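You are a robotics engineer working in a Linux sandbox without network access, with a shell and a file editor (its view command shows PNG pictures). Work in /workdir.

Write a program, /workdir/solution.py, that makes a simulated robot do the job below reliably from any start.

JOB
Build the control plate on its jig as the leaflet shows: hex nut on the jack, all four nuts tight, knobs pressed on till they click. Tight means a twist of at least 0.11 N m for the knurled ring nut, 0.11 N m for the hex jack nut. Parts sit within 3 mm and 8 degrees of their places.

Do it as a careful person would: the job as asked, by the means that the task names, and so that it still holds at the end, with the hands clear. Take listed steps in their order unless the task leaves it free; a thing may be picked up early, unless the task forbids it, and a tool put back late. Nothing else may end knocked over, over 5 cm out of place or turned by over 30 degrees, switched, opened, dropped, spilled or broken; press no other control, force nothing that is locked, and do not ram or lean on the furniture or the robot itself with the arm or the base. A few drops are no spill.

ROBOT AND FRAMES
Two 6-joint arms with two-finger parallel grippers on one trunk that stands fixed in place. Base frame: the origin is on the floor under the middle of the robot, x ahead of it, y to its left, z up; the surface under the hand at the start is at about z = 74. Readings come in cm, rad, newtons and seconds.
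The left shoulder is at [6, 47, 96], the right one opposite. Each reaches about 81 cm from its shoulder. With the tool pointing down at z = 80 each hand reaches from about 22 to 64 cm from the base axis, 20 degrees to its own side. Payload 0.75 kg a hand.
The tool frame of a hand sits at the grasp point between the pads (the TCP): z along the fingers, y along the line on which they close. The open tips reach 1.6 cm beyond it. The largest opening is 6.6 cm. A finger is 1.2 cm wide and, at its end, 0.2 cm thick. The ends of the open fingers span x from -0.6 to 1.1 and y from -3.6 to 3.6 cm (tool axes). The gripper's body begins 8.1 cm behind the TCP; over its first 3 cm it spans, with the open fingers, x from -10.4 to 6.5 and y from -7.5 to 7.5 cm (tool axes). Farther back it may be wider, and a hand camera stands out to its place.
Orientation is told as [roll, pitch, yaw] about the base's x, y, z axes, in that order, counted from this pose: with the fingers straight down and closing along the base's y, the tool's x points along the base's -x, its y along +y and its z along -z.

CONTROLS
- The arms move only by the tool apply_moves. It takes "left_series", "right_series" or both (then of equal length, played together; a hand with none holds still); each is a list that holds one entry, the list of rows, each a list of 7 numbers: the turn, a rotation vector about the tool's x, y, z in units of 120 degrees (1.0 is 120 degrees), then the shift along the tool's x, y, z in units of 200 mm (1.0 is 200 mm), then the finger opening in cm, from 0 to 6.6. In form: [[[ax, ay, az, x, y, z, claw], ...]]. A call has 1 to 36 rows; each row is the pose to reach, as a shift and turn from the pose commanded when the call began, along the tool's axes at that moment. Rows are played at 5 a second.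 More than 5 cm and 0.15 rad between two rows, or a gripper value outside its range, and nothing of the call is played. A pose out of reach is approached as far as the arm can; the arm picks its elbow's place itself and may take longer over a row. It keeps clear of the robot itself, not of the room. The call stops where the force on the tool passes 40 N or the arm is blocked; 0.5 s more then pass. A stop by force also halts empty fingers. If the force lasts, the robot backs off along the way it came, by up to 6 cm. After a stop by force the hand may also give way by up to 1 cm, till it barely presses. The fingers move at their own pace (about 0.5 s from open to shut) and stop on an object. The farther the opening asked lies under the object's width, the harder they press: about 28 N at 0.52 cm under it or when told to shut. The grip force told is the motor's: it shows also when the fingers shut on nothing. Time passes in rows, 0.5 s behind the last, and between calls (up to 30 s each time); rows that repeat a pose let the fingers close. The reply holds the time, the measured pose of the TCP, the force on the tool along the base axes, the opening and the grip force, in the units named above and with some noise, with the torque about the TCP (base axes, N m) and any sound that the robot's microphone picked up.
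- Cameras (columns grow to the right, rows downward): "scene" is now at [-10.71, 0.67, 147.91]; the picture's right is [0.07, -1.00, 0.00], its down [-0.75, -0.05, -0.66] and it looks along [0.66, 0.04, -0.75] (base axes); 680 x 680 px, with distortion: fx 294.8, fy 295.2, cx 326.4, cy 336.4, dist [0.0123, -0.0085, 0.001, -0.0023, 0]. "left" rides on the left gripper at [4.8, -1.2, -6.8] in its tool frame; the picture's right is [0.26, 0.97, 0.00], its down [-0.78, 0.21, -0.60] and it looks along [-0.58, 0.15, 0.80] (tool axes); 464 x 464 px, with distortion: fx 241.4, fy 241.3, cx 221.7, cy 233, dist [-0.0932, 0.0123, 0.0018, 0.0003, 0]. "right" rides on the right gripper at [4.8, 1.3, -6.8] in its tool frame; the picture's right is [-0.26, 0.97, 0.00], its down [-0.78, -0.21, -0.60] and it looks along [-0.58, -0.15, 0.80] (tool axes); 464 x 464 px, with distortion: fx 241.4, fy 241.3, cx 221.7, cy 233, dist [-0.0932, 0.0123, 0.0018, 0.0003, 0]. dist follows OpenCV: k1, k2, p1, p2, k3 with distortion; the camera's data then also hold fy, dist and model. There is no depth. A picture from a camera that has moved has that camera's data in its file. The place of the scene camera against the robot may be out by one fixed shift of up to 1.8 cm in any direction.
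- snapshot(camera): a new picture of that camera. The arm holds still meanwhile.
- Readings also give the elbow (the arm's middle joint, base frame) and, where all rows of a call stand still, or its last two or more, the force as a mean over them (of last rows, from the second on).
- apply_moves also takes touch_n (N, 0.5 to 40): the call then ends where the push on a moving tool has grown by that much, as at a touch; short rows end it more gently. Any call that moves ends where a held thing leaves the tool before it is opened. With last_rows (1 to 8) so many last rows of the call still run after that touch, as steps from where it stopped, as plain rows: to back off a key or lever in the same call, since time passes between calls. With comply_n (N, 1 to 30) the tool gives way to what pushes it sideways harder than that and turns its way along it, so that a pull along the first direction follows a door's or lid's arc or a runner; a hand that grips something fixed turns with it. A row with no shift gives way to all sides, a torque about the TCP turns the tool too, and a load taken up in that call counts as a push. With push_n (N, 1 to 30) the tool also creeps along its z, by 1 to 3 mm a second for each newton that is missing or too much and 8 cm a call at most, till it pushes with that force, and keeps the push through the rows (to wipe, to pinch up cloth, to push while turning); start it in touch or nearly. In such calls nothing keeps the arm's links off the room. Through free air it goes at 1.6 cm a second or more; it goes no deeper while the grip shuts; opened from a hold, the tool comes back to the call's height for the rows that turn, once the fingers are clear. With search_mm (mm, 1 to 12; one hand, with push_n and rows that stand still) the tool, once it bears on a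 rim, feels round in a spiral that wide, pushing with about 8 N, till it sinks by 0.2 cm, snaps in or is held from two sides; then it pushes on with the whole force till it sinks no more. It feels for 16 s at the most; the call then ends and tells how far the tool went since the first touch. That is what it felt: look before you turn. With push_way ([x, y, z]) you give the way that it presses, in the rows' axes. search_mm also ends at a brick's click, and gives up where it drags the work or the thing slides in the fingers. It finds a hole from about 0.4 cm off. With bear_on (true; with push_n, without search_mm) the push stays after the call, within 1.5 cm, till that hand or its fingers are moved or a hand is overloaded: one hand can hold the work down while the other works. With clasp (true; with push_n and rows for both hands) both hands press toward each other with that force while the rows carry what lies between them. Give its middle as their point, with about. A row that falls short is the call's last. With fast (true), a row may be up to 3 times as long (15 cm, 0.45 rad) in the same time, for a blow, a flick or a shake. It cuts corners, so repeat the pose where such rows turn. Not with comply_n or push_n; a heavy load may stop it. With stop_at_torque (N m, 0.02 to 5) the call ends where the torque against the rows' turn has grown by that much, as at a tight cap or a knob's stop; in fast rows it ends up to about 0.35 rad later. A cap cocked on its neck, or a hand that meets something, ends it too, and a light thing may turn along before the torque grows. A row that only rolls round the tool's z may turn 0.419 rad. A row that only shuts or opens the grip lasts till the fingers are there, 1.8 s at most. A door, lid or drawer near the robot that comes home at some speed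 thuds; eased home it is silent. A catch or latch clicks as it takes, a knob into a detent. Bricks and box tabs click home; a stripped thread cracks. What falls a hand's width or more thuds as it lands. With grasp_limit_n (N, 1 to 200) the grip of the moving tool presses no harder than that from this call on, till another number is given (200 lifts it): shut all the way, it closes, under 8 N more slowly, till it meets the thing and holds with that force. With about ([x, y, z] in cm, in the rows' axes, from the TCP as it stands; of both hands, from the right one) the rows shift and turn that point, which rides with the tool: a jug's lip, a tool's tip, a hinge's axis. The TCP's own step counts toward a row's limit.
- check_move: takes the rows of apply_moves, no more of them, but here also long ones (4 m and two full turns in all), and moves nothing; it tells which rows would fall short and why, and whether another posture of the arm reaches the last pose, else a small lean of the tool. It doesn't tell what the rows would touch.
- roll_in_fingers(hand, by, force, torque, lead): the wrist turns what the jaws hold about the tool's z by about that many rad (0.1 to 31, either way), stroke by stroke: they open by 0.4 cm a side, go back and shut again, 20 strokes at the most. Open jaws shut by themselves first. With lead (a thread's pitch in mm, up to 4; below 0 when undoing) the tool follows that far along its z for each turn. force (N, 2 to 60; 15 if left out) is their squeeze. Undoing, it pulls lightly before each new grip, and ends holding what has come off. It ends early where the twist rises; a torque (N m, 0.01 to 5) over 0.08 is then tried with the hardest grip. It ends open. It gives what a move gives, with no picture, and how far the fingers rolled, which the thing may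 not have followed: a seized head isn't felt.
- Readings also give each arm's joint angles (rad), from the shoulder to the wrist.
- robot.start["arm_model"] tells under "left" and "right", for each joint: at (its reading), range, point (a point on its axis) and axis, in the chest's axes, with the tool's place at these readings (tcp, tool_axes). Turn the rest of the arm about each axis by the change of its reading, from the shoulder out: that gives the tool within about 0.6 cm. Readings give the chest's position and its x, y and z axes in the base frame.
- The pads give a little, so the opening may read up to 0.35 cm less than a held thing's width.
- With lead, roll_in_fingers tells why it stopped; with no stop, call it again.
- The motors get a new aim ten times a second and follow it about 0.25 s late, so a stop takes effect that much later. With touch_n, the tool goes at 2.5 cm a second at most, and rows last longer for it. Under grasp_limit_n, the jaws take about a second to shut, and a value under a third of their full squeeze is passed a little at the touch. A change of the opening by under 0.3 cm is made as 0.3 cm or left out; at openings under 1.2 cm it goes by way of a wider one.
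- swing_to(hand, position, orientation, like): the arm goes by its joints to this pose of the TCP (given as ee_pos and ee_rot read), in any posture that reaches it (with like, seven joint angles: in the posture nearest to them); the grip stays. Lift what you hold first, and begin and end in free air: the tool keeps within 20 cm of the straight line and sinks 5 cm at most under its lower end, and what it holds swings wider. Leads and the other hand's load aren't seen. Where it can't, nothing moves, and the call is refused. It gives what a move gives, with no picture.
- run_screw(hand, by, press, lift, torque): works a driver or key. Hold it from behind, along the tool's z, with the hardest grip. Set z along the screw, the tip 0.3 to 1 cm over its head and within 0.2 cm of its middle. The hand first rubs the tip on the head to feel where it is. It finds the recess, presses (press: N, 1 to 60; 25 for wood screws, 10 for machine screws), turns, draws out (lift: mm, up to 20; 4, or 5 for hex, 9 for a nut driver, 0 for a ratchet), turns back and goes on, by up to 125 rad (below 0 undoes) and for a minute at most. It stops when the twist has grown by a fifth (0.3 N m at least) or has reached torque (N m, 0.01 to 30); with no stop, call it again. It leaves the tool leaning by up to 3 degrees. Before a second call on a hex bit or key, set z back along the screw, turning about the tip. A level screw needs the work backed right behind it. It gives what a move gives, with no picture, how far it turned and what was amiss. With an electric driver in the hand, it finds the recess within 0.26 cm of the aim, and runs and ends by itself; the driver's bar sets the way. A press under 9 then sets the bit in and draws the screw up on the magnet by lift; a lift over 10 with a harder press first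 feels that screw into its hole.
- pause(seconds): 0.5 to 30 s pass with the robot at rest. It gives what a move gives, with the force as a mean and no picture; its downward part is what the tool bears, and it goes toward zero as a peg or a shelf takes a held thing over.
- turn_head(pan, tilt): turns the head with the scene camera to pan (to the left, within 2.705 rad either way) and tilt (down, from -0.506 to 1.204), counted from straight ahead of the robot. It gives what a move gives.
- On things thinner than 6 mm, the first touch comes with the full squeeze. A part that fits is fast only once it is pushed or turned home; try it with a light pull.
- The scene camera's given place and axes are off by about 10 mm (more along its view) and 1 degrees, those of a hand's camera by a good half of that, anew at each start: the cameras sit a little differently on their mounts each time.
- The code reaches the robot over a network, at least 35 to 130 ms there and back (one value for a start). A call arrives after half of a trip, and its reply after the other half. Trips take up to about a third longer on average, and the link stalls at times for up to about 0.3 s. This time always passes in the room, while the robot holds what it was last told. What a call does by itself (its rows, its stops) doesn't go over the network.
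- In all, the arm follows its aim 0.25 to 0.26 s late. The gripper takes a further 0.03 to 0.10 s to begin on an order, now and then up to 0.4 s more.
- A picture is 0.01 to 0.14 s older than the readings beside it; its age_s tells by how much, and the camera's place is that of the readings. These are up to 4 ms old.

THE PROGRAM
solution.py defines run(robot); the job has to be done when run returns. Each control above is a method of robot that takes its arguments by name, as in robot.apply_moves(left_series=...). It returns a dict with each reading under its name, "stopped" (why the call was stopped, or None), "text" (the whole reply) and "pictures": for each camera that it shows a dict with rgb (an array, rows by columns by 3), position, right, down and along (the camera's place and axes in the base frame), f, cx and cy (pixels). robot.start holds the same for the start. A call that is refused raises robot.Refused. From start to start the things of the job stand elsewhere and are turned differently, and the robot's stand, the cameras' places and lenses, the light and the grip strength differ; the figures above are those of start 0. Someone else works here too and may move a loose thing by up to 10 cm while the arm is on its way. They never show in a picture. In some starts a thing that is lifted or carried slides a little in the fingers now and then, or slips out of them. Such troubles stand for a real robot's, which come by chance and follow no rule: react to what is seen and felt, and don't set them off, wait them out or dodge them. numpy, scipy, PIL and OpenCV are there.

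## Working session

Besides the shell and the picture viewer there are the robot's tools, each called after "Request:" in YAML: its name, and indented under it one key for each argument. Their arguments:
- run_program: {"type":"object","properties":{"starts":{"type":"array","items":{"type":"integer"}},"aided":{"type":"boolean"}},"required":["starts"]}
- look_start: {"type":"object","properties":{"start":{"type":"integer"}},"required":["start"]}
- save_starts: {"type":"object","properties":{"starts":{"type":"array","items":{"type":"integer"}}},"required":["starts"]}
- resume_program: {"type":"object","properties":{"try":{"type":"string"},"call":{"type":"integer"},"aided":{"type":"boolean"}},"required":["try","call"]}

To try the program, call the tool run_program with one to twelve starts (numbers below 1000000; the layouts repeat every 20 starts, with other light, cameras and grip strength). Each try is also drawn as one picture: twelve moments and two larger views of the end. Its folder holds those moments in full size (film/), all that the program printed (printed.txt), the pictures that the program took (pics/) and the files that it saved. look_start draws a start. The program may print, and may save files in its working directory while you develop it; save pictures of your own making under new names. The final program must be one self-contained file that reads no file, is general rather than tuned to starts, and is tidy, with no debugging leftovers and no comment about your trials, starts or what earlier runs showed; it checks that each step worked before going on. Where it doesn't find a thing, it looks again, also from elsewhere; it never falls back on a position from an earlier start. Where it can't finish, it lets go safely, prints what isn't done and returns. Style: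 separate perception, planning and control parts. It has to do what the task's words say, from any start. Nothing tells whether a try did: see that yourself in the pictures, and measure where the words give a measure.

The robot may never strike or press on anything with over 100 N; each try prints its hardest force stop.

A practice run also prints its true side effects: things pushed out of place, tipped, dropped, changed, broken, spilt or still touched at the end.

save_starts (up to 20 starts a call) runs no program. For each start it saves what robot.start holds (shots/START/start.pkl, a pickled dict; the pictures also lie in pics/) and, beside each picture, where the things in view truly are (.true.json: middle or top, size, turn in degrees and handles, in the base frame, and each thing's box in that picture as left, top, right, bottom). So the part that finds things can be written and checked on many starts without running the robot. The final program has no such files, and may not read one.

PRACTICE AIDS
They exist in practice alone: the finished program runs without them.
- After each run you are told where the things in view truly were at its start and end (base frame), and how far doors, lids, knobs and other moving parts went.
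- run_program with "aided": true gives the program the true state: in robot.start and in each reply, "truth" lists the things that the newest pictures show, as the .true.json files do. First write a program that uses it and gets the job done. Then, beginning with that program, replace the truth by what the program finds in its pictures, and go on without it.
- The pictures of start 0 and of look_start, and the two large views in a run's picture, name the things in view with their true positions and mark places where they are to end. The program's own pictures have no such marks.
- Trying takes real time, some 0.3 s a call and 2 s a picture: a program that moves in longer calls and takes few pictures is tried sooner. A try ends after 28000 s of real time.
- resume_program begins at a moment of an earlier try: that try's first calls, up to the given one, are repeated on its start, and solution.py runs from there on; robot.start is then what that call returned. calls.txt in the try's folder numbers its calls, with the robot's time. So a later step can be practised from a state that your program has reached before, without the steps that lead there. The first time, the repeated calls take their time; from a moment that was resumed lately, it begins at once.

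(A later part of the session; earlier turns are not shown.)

```bash
cd /workdir; cat src/3_view.py src/4_find.py src/6_see.py
```

```text
# ============================================================ perception: fitting shapes to a picture

class View:
    """One picture with its camera."""

    def __init__(self, picture):
        self.rgb = picture["rgb"]
        self.focal = np.array([picture["f"], picture.get("fy", picture["f"])])
        self.centre = np.array([picture["cx"], picture["cy"]])
        self.lens = np.array(picture.get("dist", np.zeros(5)), float)
        axes = np.c_[picture["right"], picture["down"], picture["along"]]
        self.told = pose(picture["position"], Rotation.from_matrix(axes).as_matrix())
        self.T = self.told.copy()
        self.size = np.array(self.rgb.shape[1::-1])
        self.placed = False             # whether the station has confirmed the camera's pose
        self.screens = []               # (shape, pose) of what may stand in front of anything
        self.soft = cv2.GaussianBlur(self.rgb.astype(np.float32), (0, 0), 0.7)
        self.image = self.soft @ np.float32([[0.33, 1, 0], [0.34, -1, 0.8], [0.33, 0, -0.8]])
        light = self.image[..., 0]
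        self.light = cv2.GaussianBlur(light, (0, 0), 2) + 0.25 * np.percentile(light, 70)
        self.slopes = [cv2.Sobel(self.image, -1, *d) / 8 / self.light[..., None] for d in ((1, 0), (0, 1))]

    @property
    def eye(self):
        return self.T[:3, 3]

    def pixels(self, points):
        local = (points - self.eye) @ self.T[:3, :3]
        p = local[..., :2] / np.maximum(local[..., 2:], 0.1)
        r2 = np.minimum((p * p).sum(-1, keepdims=True), 6)
        k1, k2, p1, p2, k3 = self.lens
        bent = p * (1 + r2 * (k1 + r2 * (k2 + r2 * k3)))
        bent += 2 * p[..., :1] * p[..., 1:] * [p1, p2] + (r2 + 2 * p * p) * [p2, p1]
        return bent * self.focal + self.centre

    def rays(self, pixels):
        seen = (np.asarray(pixels, float) - self.centre) / self.focal
        p = cv2.undistortPointsIter(seen.reshape(-1, 1, 2), np.eye(3), self.lens, None, None, (3, 30, 1e-7))[:, 0]
        return unit(np.c_[p, np.ones(len(p))] @ self.T[:3, :3].T)

    def ground(self, pixels, z):
        rays = self.rays(pixels)
        return self.eye + rays * (z - self.eye[2]) / np.minimum(rays[:, 2:], -1e-3)

    def read(self, image, pixels):
        grid = pixels.reshape(len(pixels), -1, 2).astype(np.float32)
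        values = cv2.remap(image, grid, None, cv2.INTER_LINEAR, borderMode=cv2.BORDER_REPLICATE)
        return values.reshape(pixels.shape[:-1] + image.shape[2:])

    def sees(self, points, others=(), margin=0.06):
        """Which points lie in the picture with nothing in front of them."""
        pixels = self.pixels(points)
        free = ((pixels > 4) & (pixels < self.size - 5)).all(1)
        for group, slack in ((self.screens, margin), (others, -0.004)):
            for shape, T in group:
                if free.any():
                    back = inverse(T)
                    free[free] = ~shape.hides(carry(back, self.eye), carry(back, points[free]), slack)
        return free

    def visible(self, shape, T, others=()):
        index = shape.shows(carry(inverse(T), self.eye))
        return index[self.sees(carry(T, shape.points[index]), others)]

    def trace(self, shape, T, index):
        """Place, pixel, normal in the picture and weight of the given edge samples."""
        points = carry(T, shape.points[index])
        pixels = self.pixels(points)
        run = (self.pixels(points + 0.1 * shape.spans[index] @ T[:3, :3].T) - pixels) * 10
        return points, pixels, unit(run[:, ::-1] * [-1, 1]), np.minimum(norm(run, axis=1) / 2.5, 1)

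    def crispness(self, pixels, normals):
        """How clearly an edge runs across the normals at these pixels, from -1 to 1."""
        gx, gy = (self.read(slope, pixels) for slope in self.slopes)
        nx, ny = normals[..., :1], normals[..., 1:]
        across, along = norm(gx * nx + gy * ny, axis=-1), norm(gy * nx - gx * ny, axis=-1)
        return (across - along) / (across + along + 0.05)

    def nearest_edges(self, pixels, normals, reach):
        """Offset along each normal to the most likely edge, and the trust in it from 0 to 1."""
        span = max(2, np.ceil(2 * reach)) + 1
        t = np.arange(-span, span + 0.01, 0.5)
        line = pixels[:, None] + t[:, None] * normals[:, None]
        side = (normals[:, ::-1] * [-1, 1])[:, None]
        profile = sum(self.read(self.image, line + k * side) for k in (-1, 0, 1)) / 3
        slope = norm(profile[:, 2:] - profile[:, :-2], axis=2)
        before, here, after = slope[:, :-2], slope[:, 1:-1], slope[:, 2:]
        peak = (here > before) & (here >= after)
        offset = t[2:-2] + peak * 0.25 * (before - after) / np.minimum(before - 2 * here + after, -1e-6)
        contrast = (here / self.read(self.light, pixels)[:, None]) ** 2
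        trust = peak * contrast / (contrast + 0.04 ** 2) * np.exp(-0.5 * (offset / reach) ** 2)
        best = np.arange(len(pixels)), trust.argmax(1)
        return offset[best], trust[best]

    def leverage(self, points, normals, pivot):
        """Pixels moved along the normals for each unit of a twist about pivot."""
        here = self.pixels(points)
        rate = np.stack([((self.pixels(points + 1e-3 * e) - here) * normals).sum(1) for e in np.eye(3)], 1) * 1e3
        return np.c_[rate, np.cross(points - pivot, rate)]


class Fit:
    """A fitted pose T, the share of its outline found, how much outline that is, and what it tells."""

    def __init__(self, T, score=0.0, amount=0.0, information=np.zeros((6, 6))):
        self.T, self.score, self.amount, self.information = T, score, amount, information


FINE = (2, 1.5, 1, 0.8, 0.8)
WIDE = (5, 4, 3, 3) + FINE


def loose(sideways, height, tilt, yaw):
    """The covariance of a twist that is known this well."""
    return np.diag(np.square([sideways, sideways, height, tilt, tilt, yaw]))


def fit_shape(view, shape, expected, spread, pivot, others=(), reaches=FINE, start=None, keep=None):
    """Fit the edges of a shape; spread is the covariance of a twist of its expected pose about pivot."""
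    T = expected if start is None else start
    prior = np.linalg.inv(spread)
    step = untwist(T @ inverse(expected), pivot)
    for k, reach in enumerate(reaches):
        if k % 3 == 0:
            index = view.visible(shape, T, others)
            index = index if keep is None else index[keep[index]]
            if len(index) < 6:
                return Fit(T)
        points, pixels, normals, weight = view.trace(shape, T, index)
        offset, trust = view.nearest_edges(pixels, normals, reach)
        J = view.leverage(points, normals, pivot + step[:3])
        weighted = J.T * trust * weight / (0.5 + reach / 2) ** 2
        information = weighted @ J
        step = step + np.linalg.solve(information + prior, weighted @ offset - prior @ step)
        T = twist(step, pivot) @ expected
    return Fit(T, trust @ weight / weight.sum(), weight.sum(), information)


def best_shift(view, pixels, normals, weight, radius, step=1.5):
    """The shift in the picture that lays a traced outline best on edges, and how well."""
    thinned = np.diff(np.floor(np.r_[0, np.cumsum(weight)] * min(1, 250 / weight.sum()))) > 0
    if thinned.sum() < 5:
        return np.zeros(2), 0.0
    grid = np.arange(-np.ceil(radius / step), np.ceil(radius / step) + 1) * step
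    shifts = np.stack(np.meshgrid(grid, grid), -1).reshape(-1, 2)
    scores = view.crispness(pixels[thinned, None] + shifts, normals[thinned, None]).mean(0)
    return shifts[scores.argmax()], scores.max()


def swing_onto(view, shape, T, radius, rolls=(0,), others=()):
    """Swing a shape about the eye until its outline lies on edges."""
    index = view.visible(shape, T, others)
    if len(index) < 6:
        return T
    middle = carry(T, shape.points[index].mean(0))
    sight = unit(middle - view.eye)
    rolled = [twist(np.r_[0, 0, 0, sight * roll], view.eye) @ T for roll in rolls]
    tries = [best_shift(view, *view.trace(shape, R, index)[1:], radius) for R in rolled]
    best = int(np.argmax([score for _, score in tries]))
    ray = view.rays(view.pixels(middle) + tries[best][0])[0]
    return twist(np.r_[0, 0, 0, np.cross(sight, ray)], view.eye) @ rolled[best]



# ============================================================ perception: finding the station and the parts

def colour_cues(rgb):
    """Logarithms of brightness, redness and blueness."""
    r, g, b = np.moveaxis(np.log(rgb + 6), -1, 0)
    return np.stack([(r + g + b) / 3, r - g, b - g], -1)


def find_station(view):
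    """Rough pose of the work frame from a picture whose camera is given in the base frame, or None."""
    cell, x, y = 0.25, np.arange(15, 85, 0.25), np.arange(-55, 55, 0.25)
    points = np.stack(np.broadcast_arrays(x[:, None], y, BENCH_HEIGHT + 1.2), -1)
    pixels = view.pixels(points)
    light, red, blue = np.moveaxis(colour_cues(view.read(view.soft, pixels)), -1, 0)
    inside = ((pixels > 0) & (pixels < view.size)).all(-1)
    bench = inside & (red - blue > 0.3) & (light > np.percentile(light, 50))
    if bench.sum() < 2000:
        return None
    darker, redder = np.median(light[bench]) - light, red - np.median(red[bench])
    walnut = (np.clip(redder / 0.15, 0, 1) * np.clip(darker / 0.3, 0, 1) * inside).astype(np.float32)
    span = np.arange(-16, 16.01, cell)
    grid = np.stack(np.broadcast_arrays(span[:, None], span, 0), -1)
    best, found = 0.35, None
    for yaw in deg(np.arange(-40, 41, 4)):
        outside = (abs(grid @ turn(UP * yaw))[..., :2] - [3.5, 11.5]).max(-1)
        jig, rim = outside < 0, (outside > 0.8) & (outside < 3)
        scores = cv2.filter2D(walnut, -1, (jig / jig.sum() - 2 * rim / rim.sum()).astype(np.float32))
        i, j = np.unravel_index(scores.argmax(), scores.shape)
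        if scores[i, j] > best:
            best, found = scores[i, j], upright((x[i], y[j], BENCH_HEIGHT), yaw)
    note('jig', best)
    if found is None:
        return None
    return fit_shape(view, STATION, found, loose(0.7, 0.01, 0.001, 0.05), found[:3, 3], reaches=(3, 3) + FINE).T


# The colour cues of each material against the bench: lit, shaded and, if it shines, glinting.
TONES = {"wood": ((0, 0, 0), (-0.4, 0.01, -0.02)),
         "walnut": ((-0.55, 0.22, 0.12), (-1.2, 0.26, 0.05)),
         "steel": ((0.15, -0.17, 0.31), (-0.25, -0.09, 0.17)),
         "cream": ((0.33, -0.14, 0.22), (-0.25, -0.04, 0.07)),
         "black": ((-0.9, -0.07, 0.16), (-1.3, 0.07, -0.05), (-0.55, -0.16, 0.3)),
         "orange": ((-0.37, 0.27, -0.05), (-0.9, 0.3, -0.15)),
         "brass": ((-0.18, 0.01, -0.25), (-0.5, 0.1, -0.45), (0.15, -0.07, -0.18), (0.35, -0.17, 0.03))}
TONE_NAMES = list(TONES)
CUE_SCALE = np.float32([0.3, 0.06, 0.08])


def paint(view, shape, T):
    """The corner pixel of a patch round a shape, and the index of the tone at each of its pixels, else -1."""
    pixels = view.pixels(carry(T, shape.corners))
    corner = np.clip(pixels.min(0) - 1, -40, view.size).astype(int)
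    size = np.clip(pixels.max(0) + 2, corner + 1, view.size + 40).astype(int) - corner
    patch = np.full(size[::-1], -1, np.int8)
    eye = carry(inverse(T), view.eye)
    for solid in sorted(shape.solids, key=lambda s: -norm(s.middle - eye)):
        mask = fill(patch.shape, view.pixels(carry(T, solid.corners)) - corner)
        if len(shape.solids) == 1 and solid.rims:
            rims = [fill(patch.shape, view.pixels(carry(T, rim)) - corner) for rim, _ in solid.rims]
            mask &= np.sum(rims, axis=0) < 2
        patch[mask] = TONE_NAMES.index(solid.tone)
    return corner, patch


class Colours:
    """How badly each tone fits each pixel of a view, and how odd the pixel is where only known things stand."""

    def __init__(self, view, bodies):
        self.view, cues = view, colour_cues(view.soft)
        self.size = cues.shape[:2]
        self.clear = ~self.covered(view.screens, 9)
        bench = self.clear & (cues[..., 1] - cues[..., 2] > 0.3) & (cues[..., 0] > np.percentile(cues[..., 0], 45))
        middle = np.median(cues[bench], axis=0) if bench.any() else cues.mean((0, 1))
        local = middle.astype(np.float32)
        for reach in ((0.7, 0.16, 0.1), (0.5, 0.06, 0.06)):
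            weight = (self.clear & (abs(cues - local) < reach).all(-1)).astype(np.float32)[..., None]
            small = cv2.resize(np.dstack([cues * weight, weight]), None, fx=0.125, fy=0.125, interpolation=cv2.INTER_AREA)
            small = cv2.GaussianBlur(small, (0, 0), 2.5)
            local = cv2.resize(np.float32((small[..., :3] + 0.01 * middle) / (small[..., 3:] + 0.01)), self.size[::-1])
        cues = (cues - local) / CUE_SCALE
        self.misfit = np.array([np.log1p(np.min([((cues - np.float32(t) / CUE_SCALE) ** 2).sum(-1) for t in tones], 0))
                                for tones in TONES.values()])
        self.clear[[0, -1]] = self.clear[:, [0, -1]] = False
        self.misfit *= self.clear
        self.odd = self.misfit[0].copy()
        self.expect(bodies)

    def covered(self, bodies, width, tone=None):
        mask = np.zeros(self.size, np.uint8)
        for shape, T in bodies:
            for solid in shape.solids:
                corners = carry(T, solid.corners)
                if tone in (None, solid.tone):
                    along = np.vstack([corners, carry(T, solid.points[::4])])
                    along = along[(along - self.view.eye) @ self.view.T[:3, 2] > 1]
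                    if len(along) > 2:
                        mask |= fill(self.size, self.view.pixels(along))
        return cv2.dilate(mask, np.ones((width, width), np.uint8)) > 0

    def expect(self, bodies):
        """Count the colours of these bodies as nothing odd."""
        for tone in {solid.tone for shape, _ in bodies for solid in shape.solids} - {"wood"}:
            mask = self.covered(bodies, 5, tone)
            self.odd[mask] = np.minimum(self.odd[mask], np.maximum(self.misfit[TONE_NAMES.index(tone)][mask] - 0.7, 0))

    def spots(self, centre, reach, z):
        """Pixels of odd blobs of a small part's size round a place, the oddest first."""
        span = np.arange(-reach - 2, reach + 2, 0.2)
        points = np.stack(np.broadcast_arrays(centre[0] + span[:, None], centre[1] + span, z), -1)
        pixels = self.view.pixels(points)
        odd = self.view.read(np.minimum(self.odd, 3), pixels)
        blob = cv2.GaussianBlur(odd, (0, 0), 2.5) - cv2.GaussianBlur(odd, (0, 0), 7)
        peaks = (blob == cv2.dilate(blob, np.ones((9, 9), np.uint8))) & (blob > 0.3)
        peaks &= ((pixels > 8) & (pixels < self.view.size - 8)).all(-1) & (norm(points - self.view.eye, axis=-1) < 46)
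        peaks &= (norm(points[..., :2] - centre[:2], axis=-1) < reach) & on_bench(points)
        peaks &= cv2.GaussianBlur(odd, (0, 0), 10) < 1.35
        return pixels[peaks][np.argsort(-blob[peaks])][:24]

    def match(self, shape, T, radius):
        """The pose at the same height that explains most oddness: oddness explained, share explained, pose."""
        corner, patch = paint(self.view, shape, T)
        pivot = carry(T, shape.middle)
        scale = self.view.focal[0] / norm(pivot - self.view.eye)
        rim = int(0.35 * scale + 1.5)
        patch = np.pad(patch, rim, constant_values=-1)
        near = cv2.dilate((patch >= 0).astype(np.uint8), np.ones((2 * rim + 1,) * 2, np.uint8)) > 0
        stride = max(1, int(0.17 * scale + 0.5))
        rows, columns = np.array(np.nonzero(near[::stride, ::stride])) * stride
        tones, rows, columns = patch[rows, columns], rows + corner[1] - rim, columns + corner[0] - rim
        if (tones >= 0).sum() < 6:
            return 0.0, 0.0, T
        grid = np.arange(-int(radius * scale / stride), int(radius * scale / stride) + 1) * stride
        shifts = np.stack(np.meshgrid(grid, grid), -1).reshape(-1, 2)
        index = np.clip(rows + shifts[:, 1:], 0, self.size[0] - 1) * self.size[1] \
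            + np.clip(columns + shifts[:, :1], 0, self.size[1] - 1)
        inside = index[:, tones >= 0]
        gain = (self.odd.take(inside) - self.misfit.take(inside + tones[tones >= 0].astype(int) * self.odd.size)).sum(1)
        best = gain.argmax()
        odd = self.odd.take(index[best]).sum() + 0.2 * len(tones)
        moved = self.view.ground((self.view.pixels(pivot) + shifts[best])[None], pivot[2])[0]
        return gain[best] * (stride / scale) ** 2, gain[best] / odd, shifted(T, moved - pivot)


def on_bench(points):
    return (points[..., 0] > BENCH[0]) & (points[..., 0] < BENCH[1])


class Supports:
    """The level tops on which a loose part may rest."""

    def __init__(self, bodies):
        self.relief = Relief(bodies)
        heights, counts = np.unique(self.relief.grid.round(2), return_counts=True)
        self.levels = [float(z) for z in heights[counts * Relief.CELL ** 2 > 12]]

    def bears(self, point, z):
        return (abs(self.relief.at(point + level(circle(0.7, sides=8), 0)) - z) < 0.03).sum() >= 3

    def admits(self, shape, T):
        """Whether a shape has room in this pose."""
        points = carry(T, shape.middle + (np.vstack([shape.corners, shape.middle]) - shape.middle) * [0.65, 0.65, 1])
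        return (points[:, 2] > self.relief.at(points) - 0.3).all()


def best_rests(colours, supports, pixel, kind, toppled):
    """The matches of the ways in which a part of a kind may rest at a pixel."""
    view, shape, matches = colours.view, kind.shape, []
    for rest in [np.eye(4)] + kind.falls * toppled:
        period = kind.period if rest[2, 2] > 0.99 else 2 * np.pi
        middle = carry(rest, shape.middle)
        for z in supports.levels:
            point = view.ground(pixel[None], z + middle[2])[0]
            if not supports.bears(point, z):
                continue
            tries = [colours.match(shape, upright(point, yaw) @ pose(-middle) @ rest, 1.1)
                     for yaw in np.arange(0, period or 0.1, deg(45))]
            tries.sort(key=lambda match: -match[0])
            for best in tries[:2]:
                if period and best[1] > 0 and best[0] > 0.7 * tries[0][0]:
                    pivot = carry(best[2], shape.middle)
                    best = max([best] + [colours.match(shape, twist(np.r_[0, 0, 0, UP * yaw], pivot) @ best[2], 0.35)
                                         for yaw in deg([-15, 15])], key=lambda match: match[0])
                if supports.admits(shape, best[2]):
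                    matches.append(best)
            if kind is JACK and len(tries) > 2:
                matches.append(colours.match(shape, tries[0][2] @ upright((0, 0, 0), np.pi / 2), 0.35))
    if kind in RINGS:
        point = view.ground(pixel[None], PEG_TOP)[0]
        peg = min(PEGS, key=lambda p: norm(p - point))
        if norm(peg - point) < 2.5:
            for rest, period in ((np.eye(4), kind.period), (LEANING, 2 * np.pi)):
                poses = [upright(peg, yaw) @ rest for yaw in np.arange(0, period or 0.1, deg(15))]
                poses = [T for T in poses if norm(view.ground(pixel[None], T[2, 3])[0] - T[:3, 3]) < 1.2]
                matches += sorted((colours.match(shape, T, 0.2) for T in poses), key=lambda match: -match[0])[:1]
    return matches


def refit(view, part, spread, others=(), reaches=WIDE, swing=0.0, shift=0):
    """A part fitted to the edges in a view, sought up to shift pixels away and turned by up to swing."""
    shape = part.kind.shape
    start = swing_onto(view, shape, part.T, shift, others=others) if shift else None
    fit = fit_shape(view, shape, part.T, spread, part.middle, others, reaches, start)
    index = view.visible(shape, fit.T, others) if swing and part.kind.period else ()
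    if len(index) > 6:
        def crispness(T):
            _, pixels, normals, weight = view.trace(shape, T, index)
            return view.crispness(pixels, normals) @ weight

        yaw = max(np.arange(-swing, swing + 0.01, 0.03), key=lambda yaw: crispness(fit.T @ upright((0, 0, 0), yaw)))
        if abs(yaw) > 0.025:
            start = fit.T @ upright((0, 0, 0), yaw)
            turned = part.T @ upright((0, 0, 0), yaw_of(inverse(part.T) @ start))
            fit = max(fit, fit_shape(view, shape, turned, spread, part.middle, others, start=start), key=lambda f: f.score)
    return Part(part.kind, fit.T, fit.score, norm(fit.T[:3, 3] - view.eye))


def find_parts(view, kinds, centre, reach, bodies, toppled=False):
    """The loose parts of some kinds that a view shows round a place, beside the known bodies."""
    colours, supports, parts = Colours(view, bodies), Supports(bodies), []
    for pixel in colours.spots(centre, reach, 1.0):
        x, y = np.rint(pixel).astype(int)
        half = int(view.focal[0] / norm(view.ground(pixel[None], 1.0) - view.eye)) + 1
        if colours.odd[max(y - half, 0):y + half, max(x - half, 0):x + half].mean() < 0.35:
            continue
        matches = [(gain, Part(kind, T)) for kind in kinds
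                   for gain, share, T in best_rests(colours, supports, pixel, kind, toppled) if share > 0.1]
        matches.sort(key=lambda match: -match[0])
        best, value = None, 0
        for gain, part in matches[:4]:
            if gain < 0.6 * matches[0][0]:
                break
            tilt = 0.002 if tilt_of(part.T) < 0.01 else 0.08
            part = refit(view, part, loose(0.25, 0.01 + tilt, tilt, 0.2), bodies + [p.body for p in parts], (3, 2) + FINE, 0.42)
            gain, share, _ = colours.match(*part.body, 0)
            if gain * part.score ** 2 > value and (part.T[2, 3] > 0.8 or supports.admits(*part.body)):
                best, value = part, gain * part.score ** 2
                best.share, best.gain, best.edges = share, gain, part.score
        if best:
            best.vis = view.sees(carry(best.T, best.kind.shape.corners[::2]), margin=0.1).mean()
            best.score = (best.share + best.edges) * best.vis
            if best.score > 0.6 and best.edges > (0.53 if best.kind is KNOB else 0.47):
                parts.append(best)
                colours.expect([best.body])
    return parts


# ============================================================ perception: the arms' true places, and what lies where

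def sight_fingers(arm, view):
    """Refine the camera's mount from the outline of the fingers."""
    cal = arm.cal
    ends = Shape([Solid(carry(T, shape.solids[0].corners), step=0.12)
                  for shape, T in fingers_at(np.eye(4), view.opening)])
    view.T, view.screens = cal.mount.copy(), []
    front = np.vstack([np.einsum("nkj,nj->nk", s.normals, view.eye - s.points) > 0 for s in ends.solids])
    keep = (front[:, 0] != front[:, 1]) & (ends.points[:, 2] > -1.8)
    spread = cal.spread[12:, 12:] + cal.SIGHTING
    starts = [np.eye(4)]
    if spread[:3, :3].trace() > 0.2 ** 2:
        sight, index = unit(TIP - view.eye), np.flatnonzero(keep)
        starts = []
        for depth in (-0.9, -0.45, 0, 0.45, 0.9):
            T = pose(sight * depth)
            shift, _ = best_shift(view, *view.trace(ends, T, index)[1:], 40)
            tip = carry(T, TIP)
            starts.append(shifted(T, view.eye + view.rays(view.pixels(tip) + shift)[0] * norm(tip - view.eye) - tip))
    fit = max((fit_shape(view, ends, np.eye(4), spread, view.eye, reaches=WIDE, start=T, keep=keep) for T in starts),
              key=lambda f: f.score)
    if fit.score > 0.6:
        cal.learn_mount(inverse(fit.T) @ view.T, fit.information / 4)
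    arm.locate(view)


def sight_station(arm, view, others=()):
    """Refine the calibration from the jig and the peg board, if the view shows them."""
    cal = arm.cal
    index = view.visible(STATION, np.eye(4), others)
    if len(index) < 60:
        return
    pivot = STATION.points[index].mean(0)
    doubt = cal.doubt(view.q, pivot)
    points, _, normals, _ = view.trace(STATION, np.eye(4), index)
    J = view.leverage(points, normals, pivot)
    blur = np.sqrt(np.percentile(((J @ doubt) * J).sum(1), 80))
    start = None
    if blur > 1.5:
        sight = unit(pivot - view.eye)
        roll = 2.5 * np.sqrt(sight @ doubt[3:, 3:] @ sight)
        rolls = np.linspace(-roll, roll, 2 * int(roll / 0.03) + 1) if roll > 0.03 else (0,)
        start = swing_onto(view, STATION, np.eye(4), min(3 * blur, 50), rolls, others)
    reaches = (6, 5, 4) + WIDE if blur > 3 else WIDE if blur > 0.7 else FINE
    fit = fit_shape(view, STATION, np.eye(4), doubt * 2, pivot, others, reaches, start)
    if fit.score > 0.55 and fit.amount > 40:
        # Undo the pull of the prior, so that the filter does not count it twice.
        step = untwist(fit.T, pivot)
        information = fit.information / 4
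        step += np.linalg.solve(fit.information + 1e-3 * np.eye(6), np.linalg.solve(doubt * 2, step))
        cal.learn_camera(view.q, inverse(twist(step, pivot)) @ view.T, information, pivot)
        arm.locate(view)
        view.placed = True
    note('station', arm.side, blur, fit.score, fit.amount, untwist(fit.T, pivot))


def sight_held(view, kind, grip, others):
    """The pose in the tool frame of a part that is held, where it was or where it has slid to."""
    part = Part(kind, view.tool @ grip)
    frame = np.kron(np.eye(2), view.tool[:3, :3])
    fits = []
    for spread in ((0.06, 0.04, 0.03, 0.015, 0.02, 0.03), (0.3, 0.05, 0.2, 0.03, 0.15, 0.08)):
        fits.append(refit(view, part, frame @ np.diag(np.square(spread)) @ frame.T, others))
    best = fits[1] if fits[1].score > fits[0].score + 0.04 else fits[0]
    note('held', kind.name, fits[0].score, fits[1].score, untwist(inverse(grip) @ inverse(view.tool) @ best.T, np.zeros(3)))
    SHOW(view, [best], 'held')
    return inverse(view.tool) @ best.T, best.score


class Bench:
    """What is known to lie where."""

    def __init__(self):
        self.loose, self.built = [], []

    def bodies(self, *without):
        return [part.body for part in self.built + self.loose if part not in without]

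    def take_in(self, view, kinds, centre, reach, toppled=False):
        """Bring the loose parts of some kinds up to date from a view round a place."""
        sought = [part for part in self.loose if part.kind in kinds]
        found = find_parts(view, kinds, centre, reach, FIXTURES + self.bodies(*sought), toppled)
        for old in sought:
            distance = norm(old.middle - view.eye)
            rivals = [new for new in found if norm(new.middle - old.middle) < 1.4]
            if rivals and old.distance and distance > 1.4 * old.distance:
                found = [new for new in found if new not in rivals]
            elif rivals or distance < 24 and norm((old.middle - centre)[:2]) < reach / 2:
                self.loose.remove(old)
        self.loose += found
        note('found', centre, [(p.kind.name, p.T[:3, 3].round(1).tolist(), round(np.degrees(yaw_of(p.T))), round(np.degrees(tilt_of(p.T))), round(float(p.edges), 2), round(float(p.score), 2)) for p in found])
        SHOW(view, found, 'found', False)
```

```bash
cd /workdir; cat src/7_plan.py
```

```text
# ============================================================ planning

LEANS = deg([0] + [way * lean for lean in (3, 6, 9, 12, 16, 20, 25, 30, 35, 40, 45) for way in (-1, 1)])
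RELAY_COST = 1.5
SPREAD_TO_TAKE = 1.6                        # how much wider than a part the fingers come down
UNSEEN_HEIGHT = 3.3                         # no loose thing is taller


def hold(height, yaw, lean, tilt=0.0, width=0.0, offset=0.0):
    """The tool's pose in the frame of a part that it holds, the low corner of the higher tip at a height."""
    frame = turn(UP * yaw) @ turn(X_AXIS * tilt)
    R = frame @ turn(Y_AXIS * lean) @ FINGERS_DOWN
    inset = min(0.22, 1.5 * abs(lean))
    rise = (TIP_X1 - TIP[0] - inset) * abs(np.sin(lean)) - width / 2 * abs(np.tan(tilt))
    return pose(UP * height + frame @ (offset, 0, rise) - R @ (TIP - X_AXIS * np.sign(lean) * inset), R)


@functools.cache
def grasps(kind):
    """Ways to hold a kind of part, by turn about its axis and by variant, and what speaks against each variant."""
    yaws, variants = deg(np.arange(0, 360, 60 if kind is HEX_NUT else 10)), [(lean, 0, 0) for lean in LEANS]
    if kind is PLATE:
        yaws = deg([90, 270])
        variants = list(itertools.product(LEANS, deg([0, -4, 4, -8, 8, -12, 12]), np.arange(-6, 7) * 1.05))
    table = [[hold(kind.grip_height, yaw, lean, tilt, kind.grip_width, offset) for lean, tilt, offset in variants]
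             for yaw in yaws]
    return np.array(table), np.array([(offset / 5) ** 2 / 2 for _, _, offset in variants])


def hand_points(*openings):
    """Points on the outside of the hand, in its tool frame."""
    tip, root = FINGER_END[:4], FINGER_END[4:]
    rings = [tip + (root - tip) * share for share in (0, 0.12, 0.26, 0.42, 0.6, 0.8, 1)]
    finger = np.vstack([np.vstack([ring[:2], np.linspace(ring[2], ring[3], 4)]) for ring in rings] + [FINGER_ROOT[4:8]])
    fingers = [(finger + Y_AXIS * opening / 2) * [1, side, 1] for opening in openings for side in (1, -1)]
    return np.vstack(fingers + [HAND_BODY.corners])


class Obstacles:
    """What the hand has to keep clear of."""

    def __init__(self, bodies):
        self.relief = Relief(bodies)
        self.near, self.wide = (cv2.dilate(self.relief.grid, cv2.getStructuringElement(cv2.MORPH_ELLIPSE, (size, size)))
                                for size in (3, 11))

    @staticmethod
    def heights(points, grid):
        """How high points lie over a relief and over the leaflets."""
        return points[..., 2] - np.maximum(grid[Relief.cells(points)], (points[..., 0] - LEAFLET_FOOT) / LEAFLET_SLANT)

    def clearance(self, points):
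        """How far points lie over all that is known and over any loose thing that is not."""
        return min(self.heights(points, self.wide).min(), points[..., 2].min() - UNSEEN_HEIGHT)

    def free(self, point, radius):
        disc = np.vstack([level(circle(r, sides=16), 0) for r in np.arange(0.3, radius, 0.6)])
        return not self.wide[Relief.cells(point + disc)].any()


def spread_over(tools, points):
    return points @ tools[..., :3, :3].swapaxes(-1, -2) + tools[..., None, :3, 3]


def rate_poses(arm, obstacles, kind, tools):
    """For tool poses that take or leave a part: what speaks against each, and how far it has to be raised."""
    cost, lift = np.full(tools.shape[:-2], np.inf), np.zeros(tools.shape[:-2])
    joints = arm.cal.joints(tools)
    slack = np.minimum(arm.linkage.slack(joints), arm.slack(shifted(tools, UP * 2.5)))
    lean, tilt = np.arccos(np.clip(-tools[..., 2, 2], -1, 1)), abs(tools[..., 2, 1])
    good = (slack > 0) & (lean < deg(52)) & (tilt < 0.24)
    if good.any():
        points = spread_over(tools[good], hand_points(kind.grip_width + 0.6, kind.grip_width + SPREAD_TO_TAKE))
        lift[good] = np.maximum(-obstacles.heights(points, obstacles.near).min(-1), 0)
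        crowding = np.clip(-obstacles.heights(points, obstacles.wide) - lift[good, None], 0, 0.5).mean(-1)
        cost[good] = 12 * crowding
    cost += ((lean / kind.easy_lean) ** 2 + (tilt / 0.16) ** 2 + (lift / kind.leeway) ** 2) / 2
    cost += 0.3 * np.clip(1 - slack / 0.04, 0, 1) + 0.06 * (joints[..., 5] / 2) ** 4
    return np.where(lift > kind.leeway, np.inf, cost), lift


def pairings(first, second):
    """For each turn of a part between two places: the least cost of a grasp that suits both, and its index."""
    total = np.array([first + np.roll(second, -steps, 0) for steps in range(len(first))]).reshape(len(first), -1)
    return total.min(1), total.argmin(1)


def same_looks(kind, count):
    """The steps out of count to a full turn after which a kind of part looks the same."""
    return range(0, count, 1 if kind.period is None else max(1, round(kind.period * count / (2 * np.pi))))


def waysides(arms, obstacles, kind):
    """Free places where a part can be set down, those best reached by both arms first."""
    def remoteness(point):
        return max(norm((point - arm.shoulder)[:2]) for arm in arms)

    places = []
    grid = [np.array([x, y, 0.0]) for x in np.arange(BENCH[0] + 5, -5, 2.5) for y in np.arange(-12, 21, 2.5)]
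    for point in sorted(grid, key=remoteness):
        if len(places) < 3 and all(norm(point - p) > 4 for p in places) and obstacles.free(point, 3.5):
            places.append(point)
    if kind in RINGS:
        around = level(circle(0.78, sides=8), 0)
        pegs = [peg for peg in PEGS if obstacles.relief.at(peg + around).max() < PEG_TOP - 0.3]
        places += sorted(pegs, key=remoteness)[:2]
    return [pose(point) for point in places if kind is not PLATE]


Carry = collections.namedtuple("Carry", "cost arm part grasp touch target direct")


def plan_carry(arms, obstacles, part, goal, relay=True):
    """The best way to take a part to its goal, or else to a wayside from which it can be taken there."""
    kind = part.kind
    table, drawback = grasps(kind)
    count, plans = len(table), []

    def rate(arm, T):
        return rate_poses(arm, obstacles, kind, T @ table)

    def add(cost, arm, index, target, direct):
        lift = takes[arm][1].flat[index]
        grasp = inverse(part.T) @ shifted(part.T @ table.reshape(-1, 4, 4)[index], UP * lift)
        plans.append(Carry(cost, arm, part, grasp, kind in RINGS and bool(lift > 0), target, direct))

    takes = {arm: rate(arm, part.T) for arm in arms}
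    leaves = {}
    for arm in arms:
        cost = rate(arm, goal)[0]
        leaves[arm] = np.min([np.roll(cost, -steps, 0) for steps in same_looks(kind, count)], axis=0)
        total = takes[arm][0] + leaves[arm] + drawback
        add(total.min(), arm, total.argmin(), goal, True)
    if relay and min(plan.cost for plan in plans) > RELAY_COST:
        for place in waysides(arms, obstacles, kind):
            there = {arm: rate(arm, place)[0] for arm in arms}
            onward = np.min([pairings(leaves[arm], there[arm])[0] for arm in arms], axis=0)
            for arm in arms:
                cost, index = pairings(takes[arm][0], there[arm])
                steps = (cost + onward).argmin()
                target = place @ upright((0, 0, 0), 2 * np.pi * steps / count)
                add(RELAY_COST + cost[steps] + onward[steps], arm, index[steps], target, False)
    return min(plans, key=lambda plan: plan.cost)


def plan_setting(arm, obstacles, kind, grip, target, any_turn=False):
    """Turn a target so that a part with pose grip in the hand is best set down there: cost, pose, gap left."""
    period = deg(10) if any_turn or kind.period is None or kind is HEX_NUT else kind.period
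    targets = np.array([target @ upright((0, 0, 0), yaw) for yaw in np.arange(0, 2 * np.pi - 1e-6, period)])
    tools = targets @ inverse(grip)
    cost, lift = rate_poses(arm, obstacles, kind, tools)
    return cost.min(), targets[cost.argmin()], lift[cost.argmin()]


def plan_look(arm, obstacles, target, distance, roll=0.0, lean=0.0, tilt=0.0):
    """A tool pose that points at a place from a distance, leaning no more than it has to."""
    out = np.asarray(target) - arm.shoulder
    heading = turn(UP * np.arctan2(out[1], out[0])) @ turn(X_AXIS * tilt)
    for back in (0, 3, 6, 10, 15):
        for lean in np.arange(lean, deg(50), deg(3)):
            R = heading @ turn(-Y_AXIS * lean) @ turn(UP * roll) @ FINGERS_DOWN
            T = pose(target - R @ (TIP + UP * (distance + back)), R)
            if arm.slack(T) > 0.03 and obstacles.clearance(carry(T, hand_points(FULL_OPEN))) > 1:
                return T
        lean = 0.0
    raise Trouble("no place to look from")


def plan_way(arm, obstacles, goal, points):
    """Tool poses that lead up, across and down to a goal with the given points of the tool frame clear."""
    def aloft(T, z):
        T = shifted(T, UP * max(0, z - carry(T, TIP)[2]))
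        return shifted(T, -arm.beyond_reach(T))

    z = min(arm.tip[2], carry(goal, TIP)[2])
    for _ in range(8):
        way = [aloft(arm.tool, z), aloft(goal, z)]
        across = arm.path(way[1:], 1.0, True, arm.cal.joints(way[0]))
        tools = np.array([arm.cal.tool(q) for q in across[::2]] + way)
        short = 1.0 - obstacles.clearance(spread_over(tools, points))
        if short < 0:
            break
        z += short + 0.2
    return [way[0], way[0], way[1], way[1], goal]


def plan_stroke(arm, point, height):
    """The grip from which a nut at a point is turned furthest clockwise, and by how much."""
    def needed_lean():
        for lean in deg(np.arange(0, 40, 0.5)):
            if not arm.beyond_reach(shifted(place @ hold(height, 0, -lean), UP * 0.5)).any():
                return lean
        raise Trouble("the nut is out of reach")

    out = point - arm.shoulder
    place = upright(point * [1, 1, 0], np.arctan2(out[1], out[0]))
    lean = needed_lean()
    if lean < deg(3):
        return place @ pose(UP * height, turn(-Y_AXIS * lean)) @ hold(0, 2.6, 0) @ pose(X_AXIS * 0.15), 5.2
    half = np.arccos(np.sin(lean) / np.sin(lean + deg(4.5)))
    return place @ hold(height, half, -lean - deg(4.5)), 2 * half
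```

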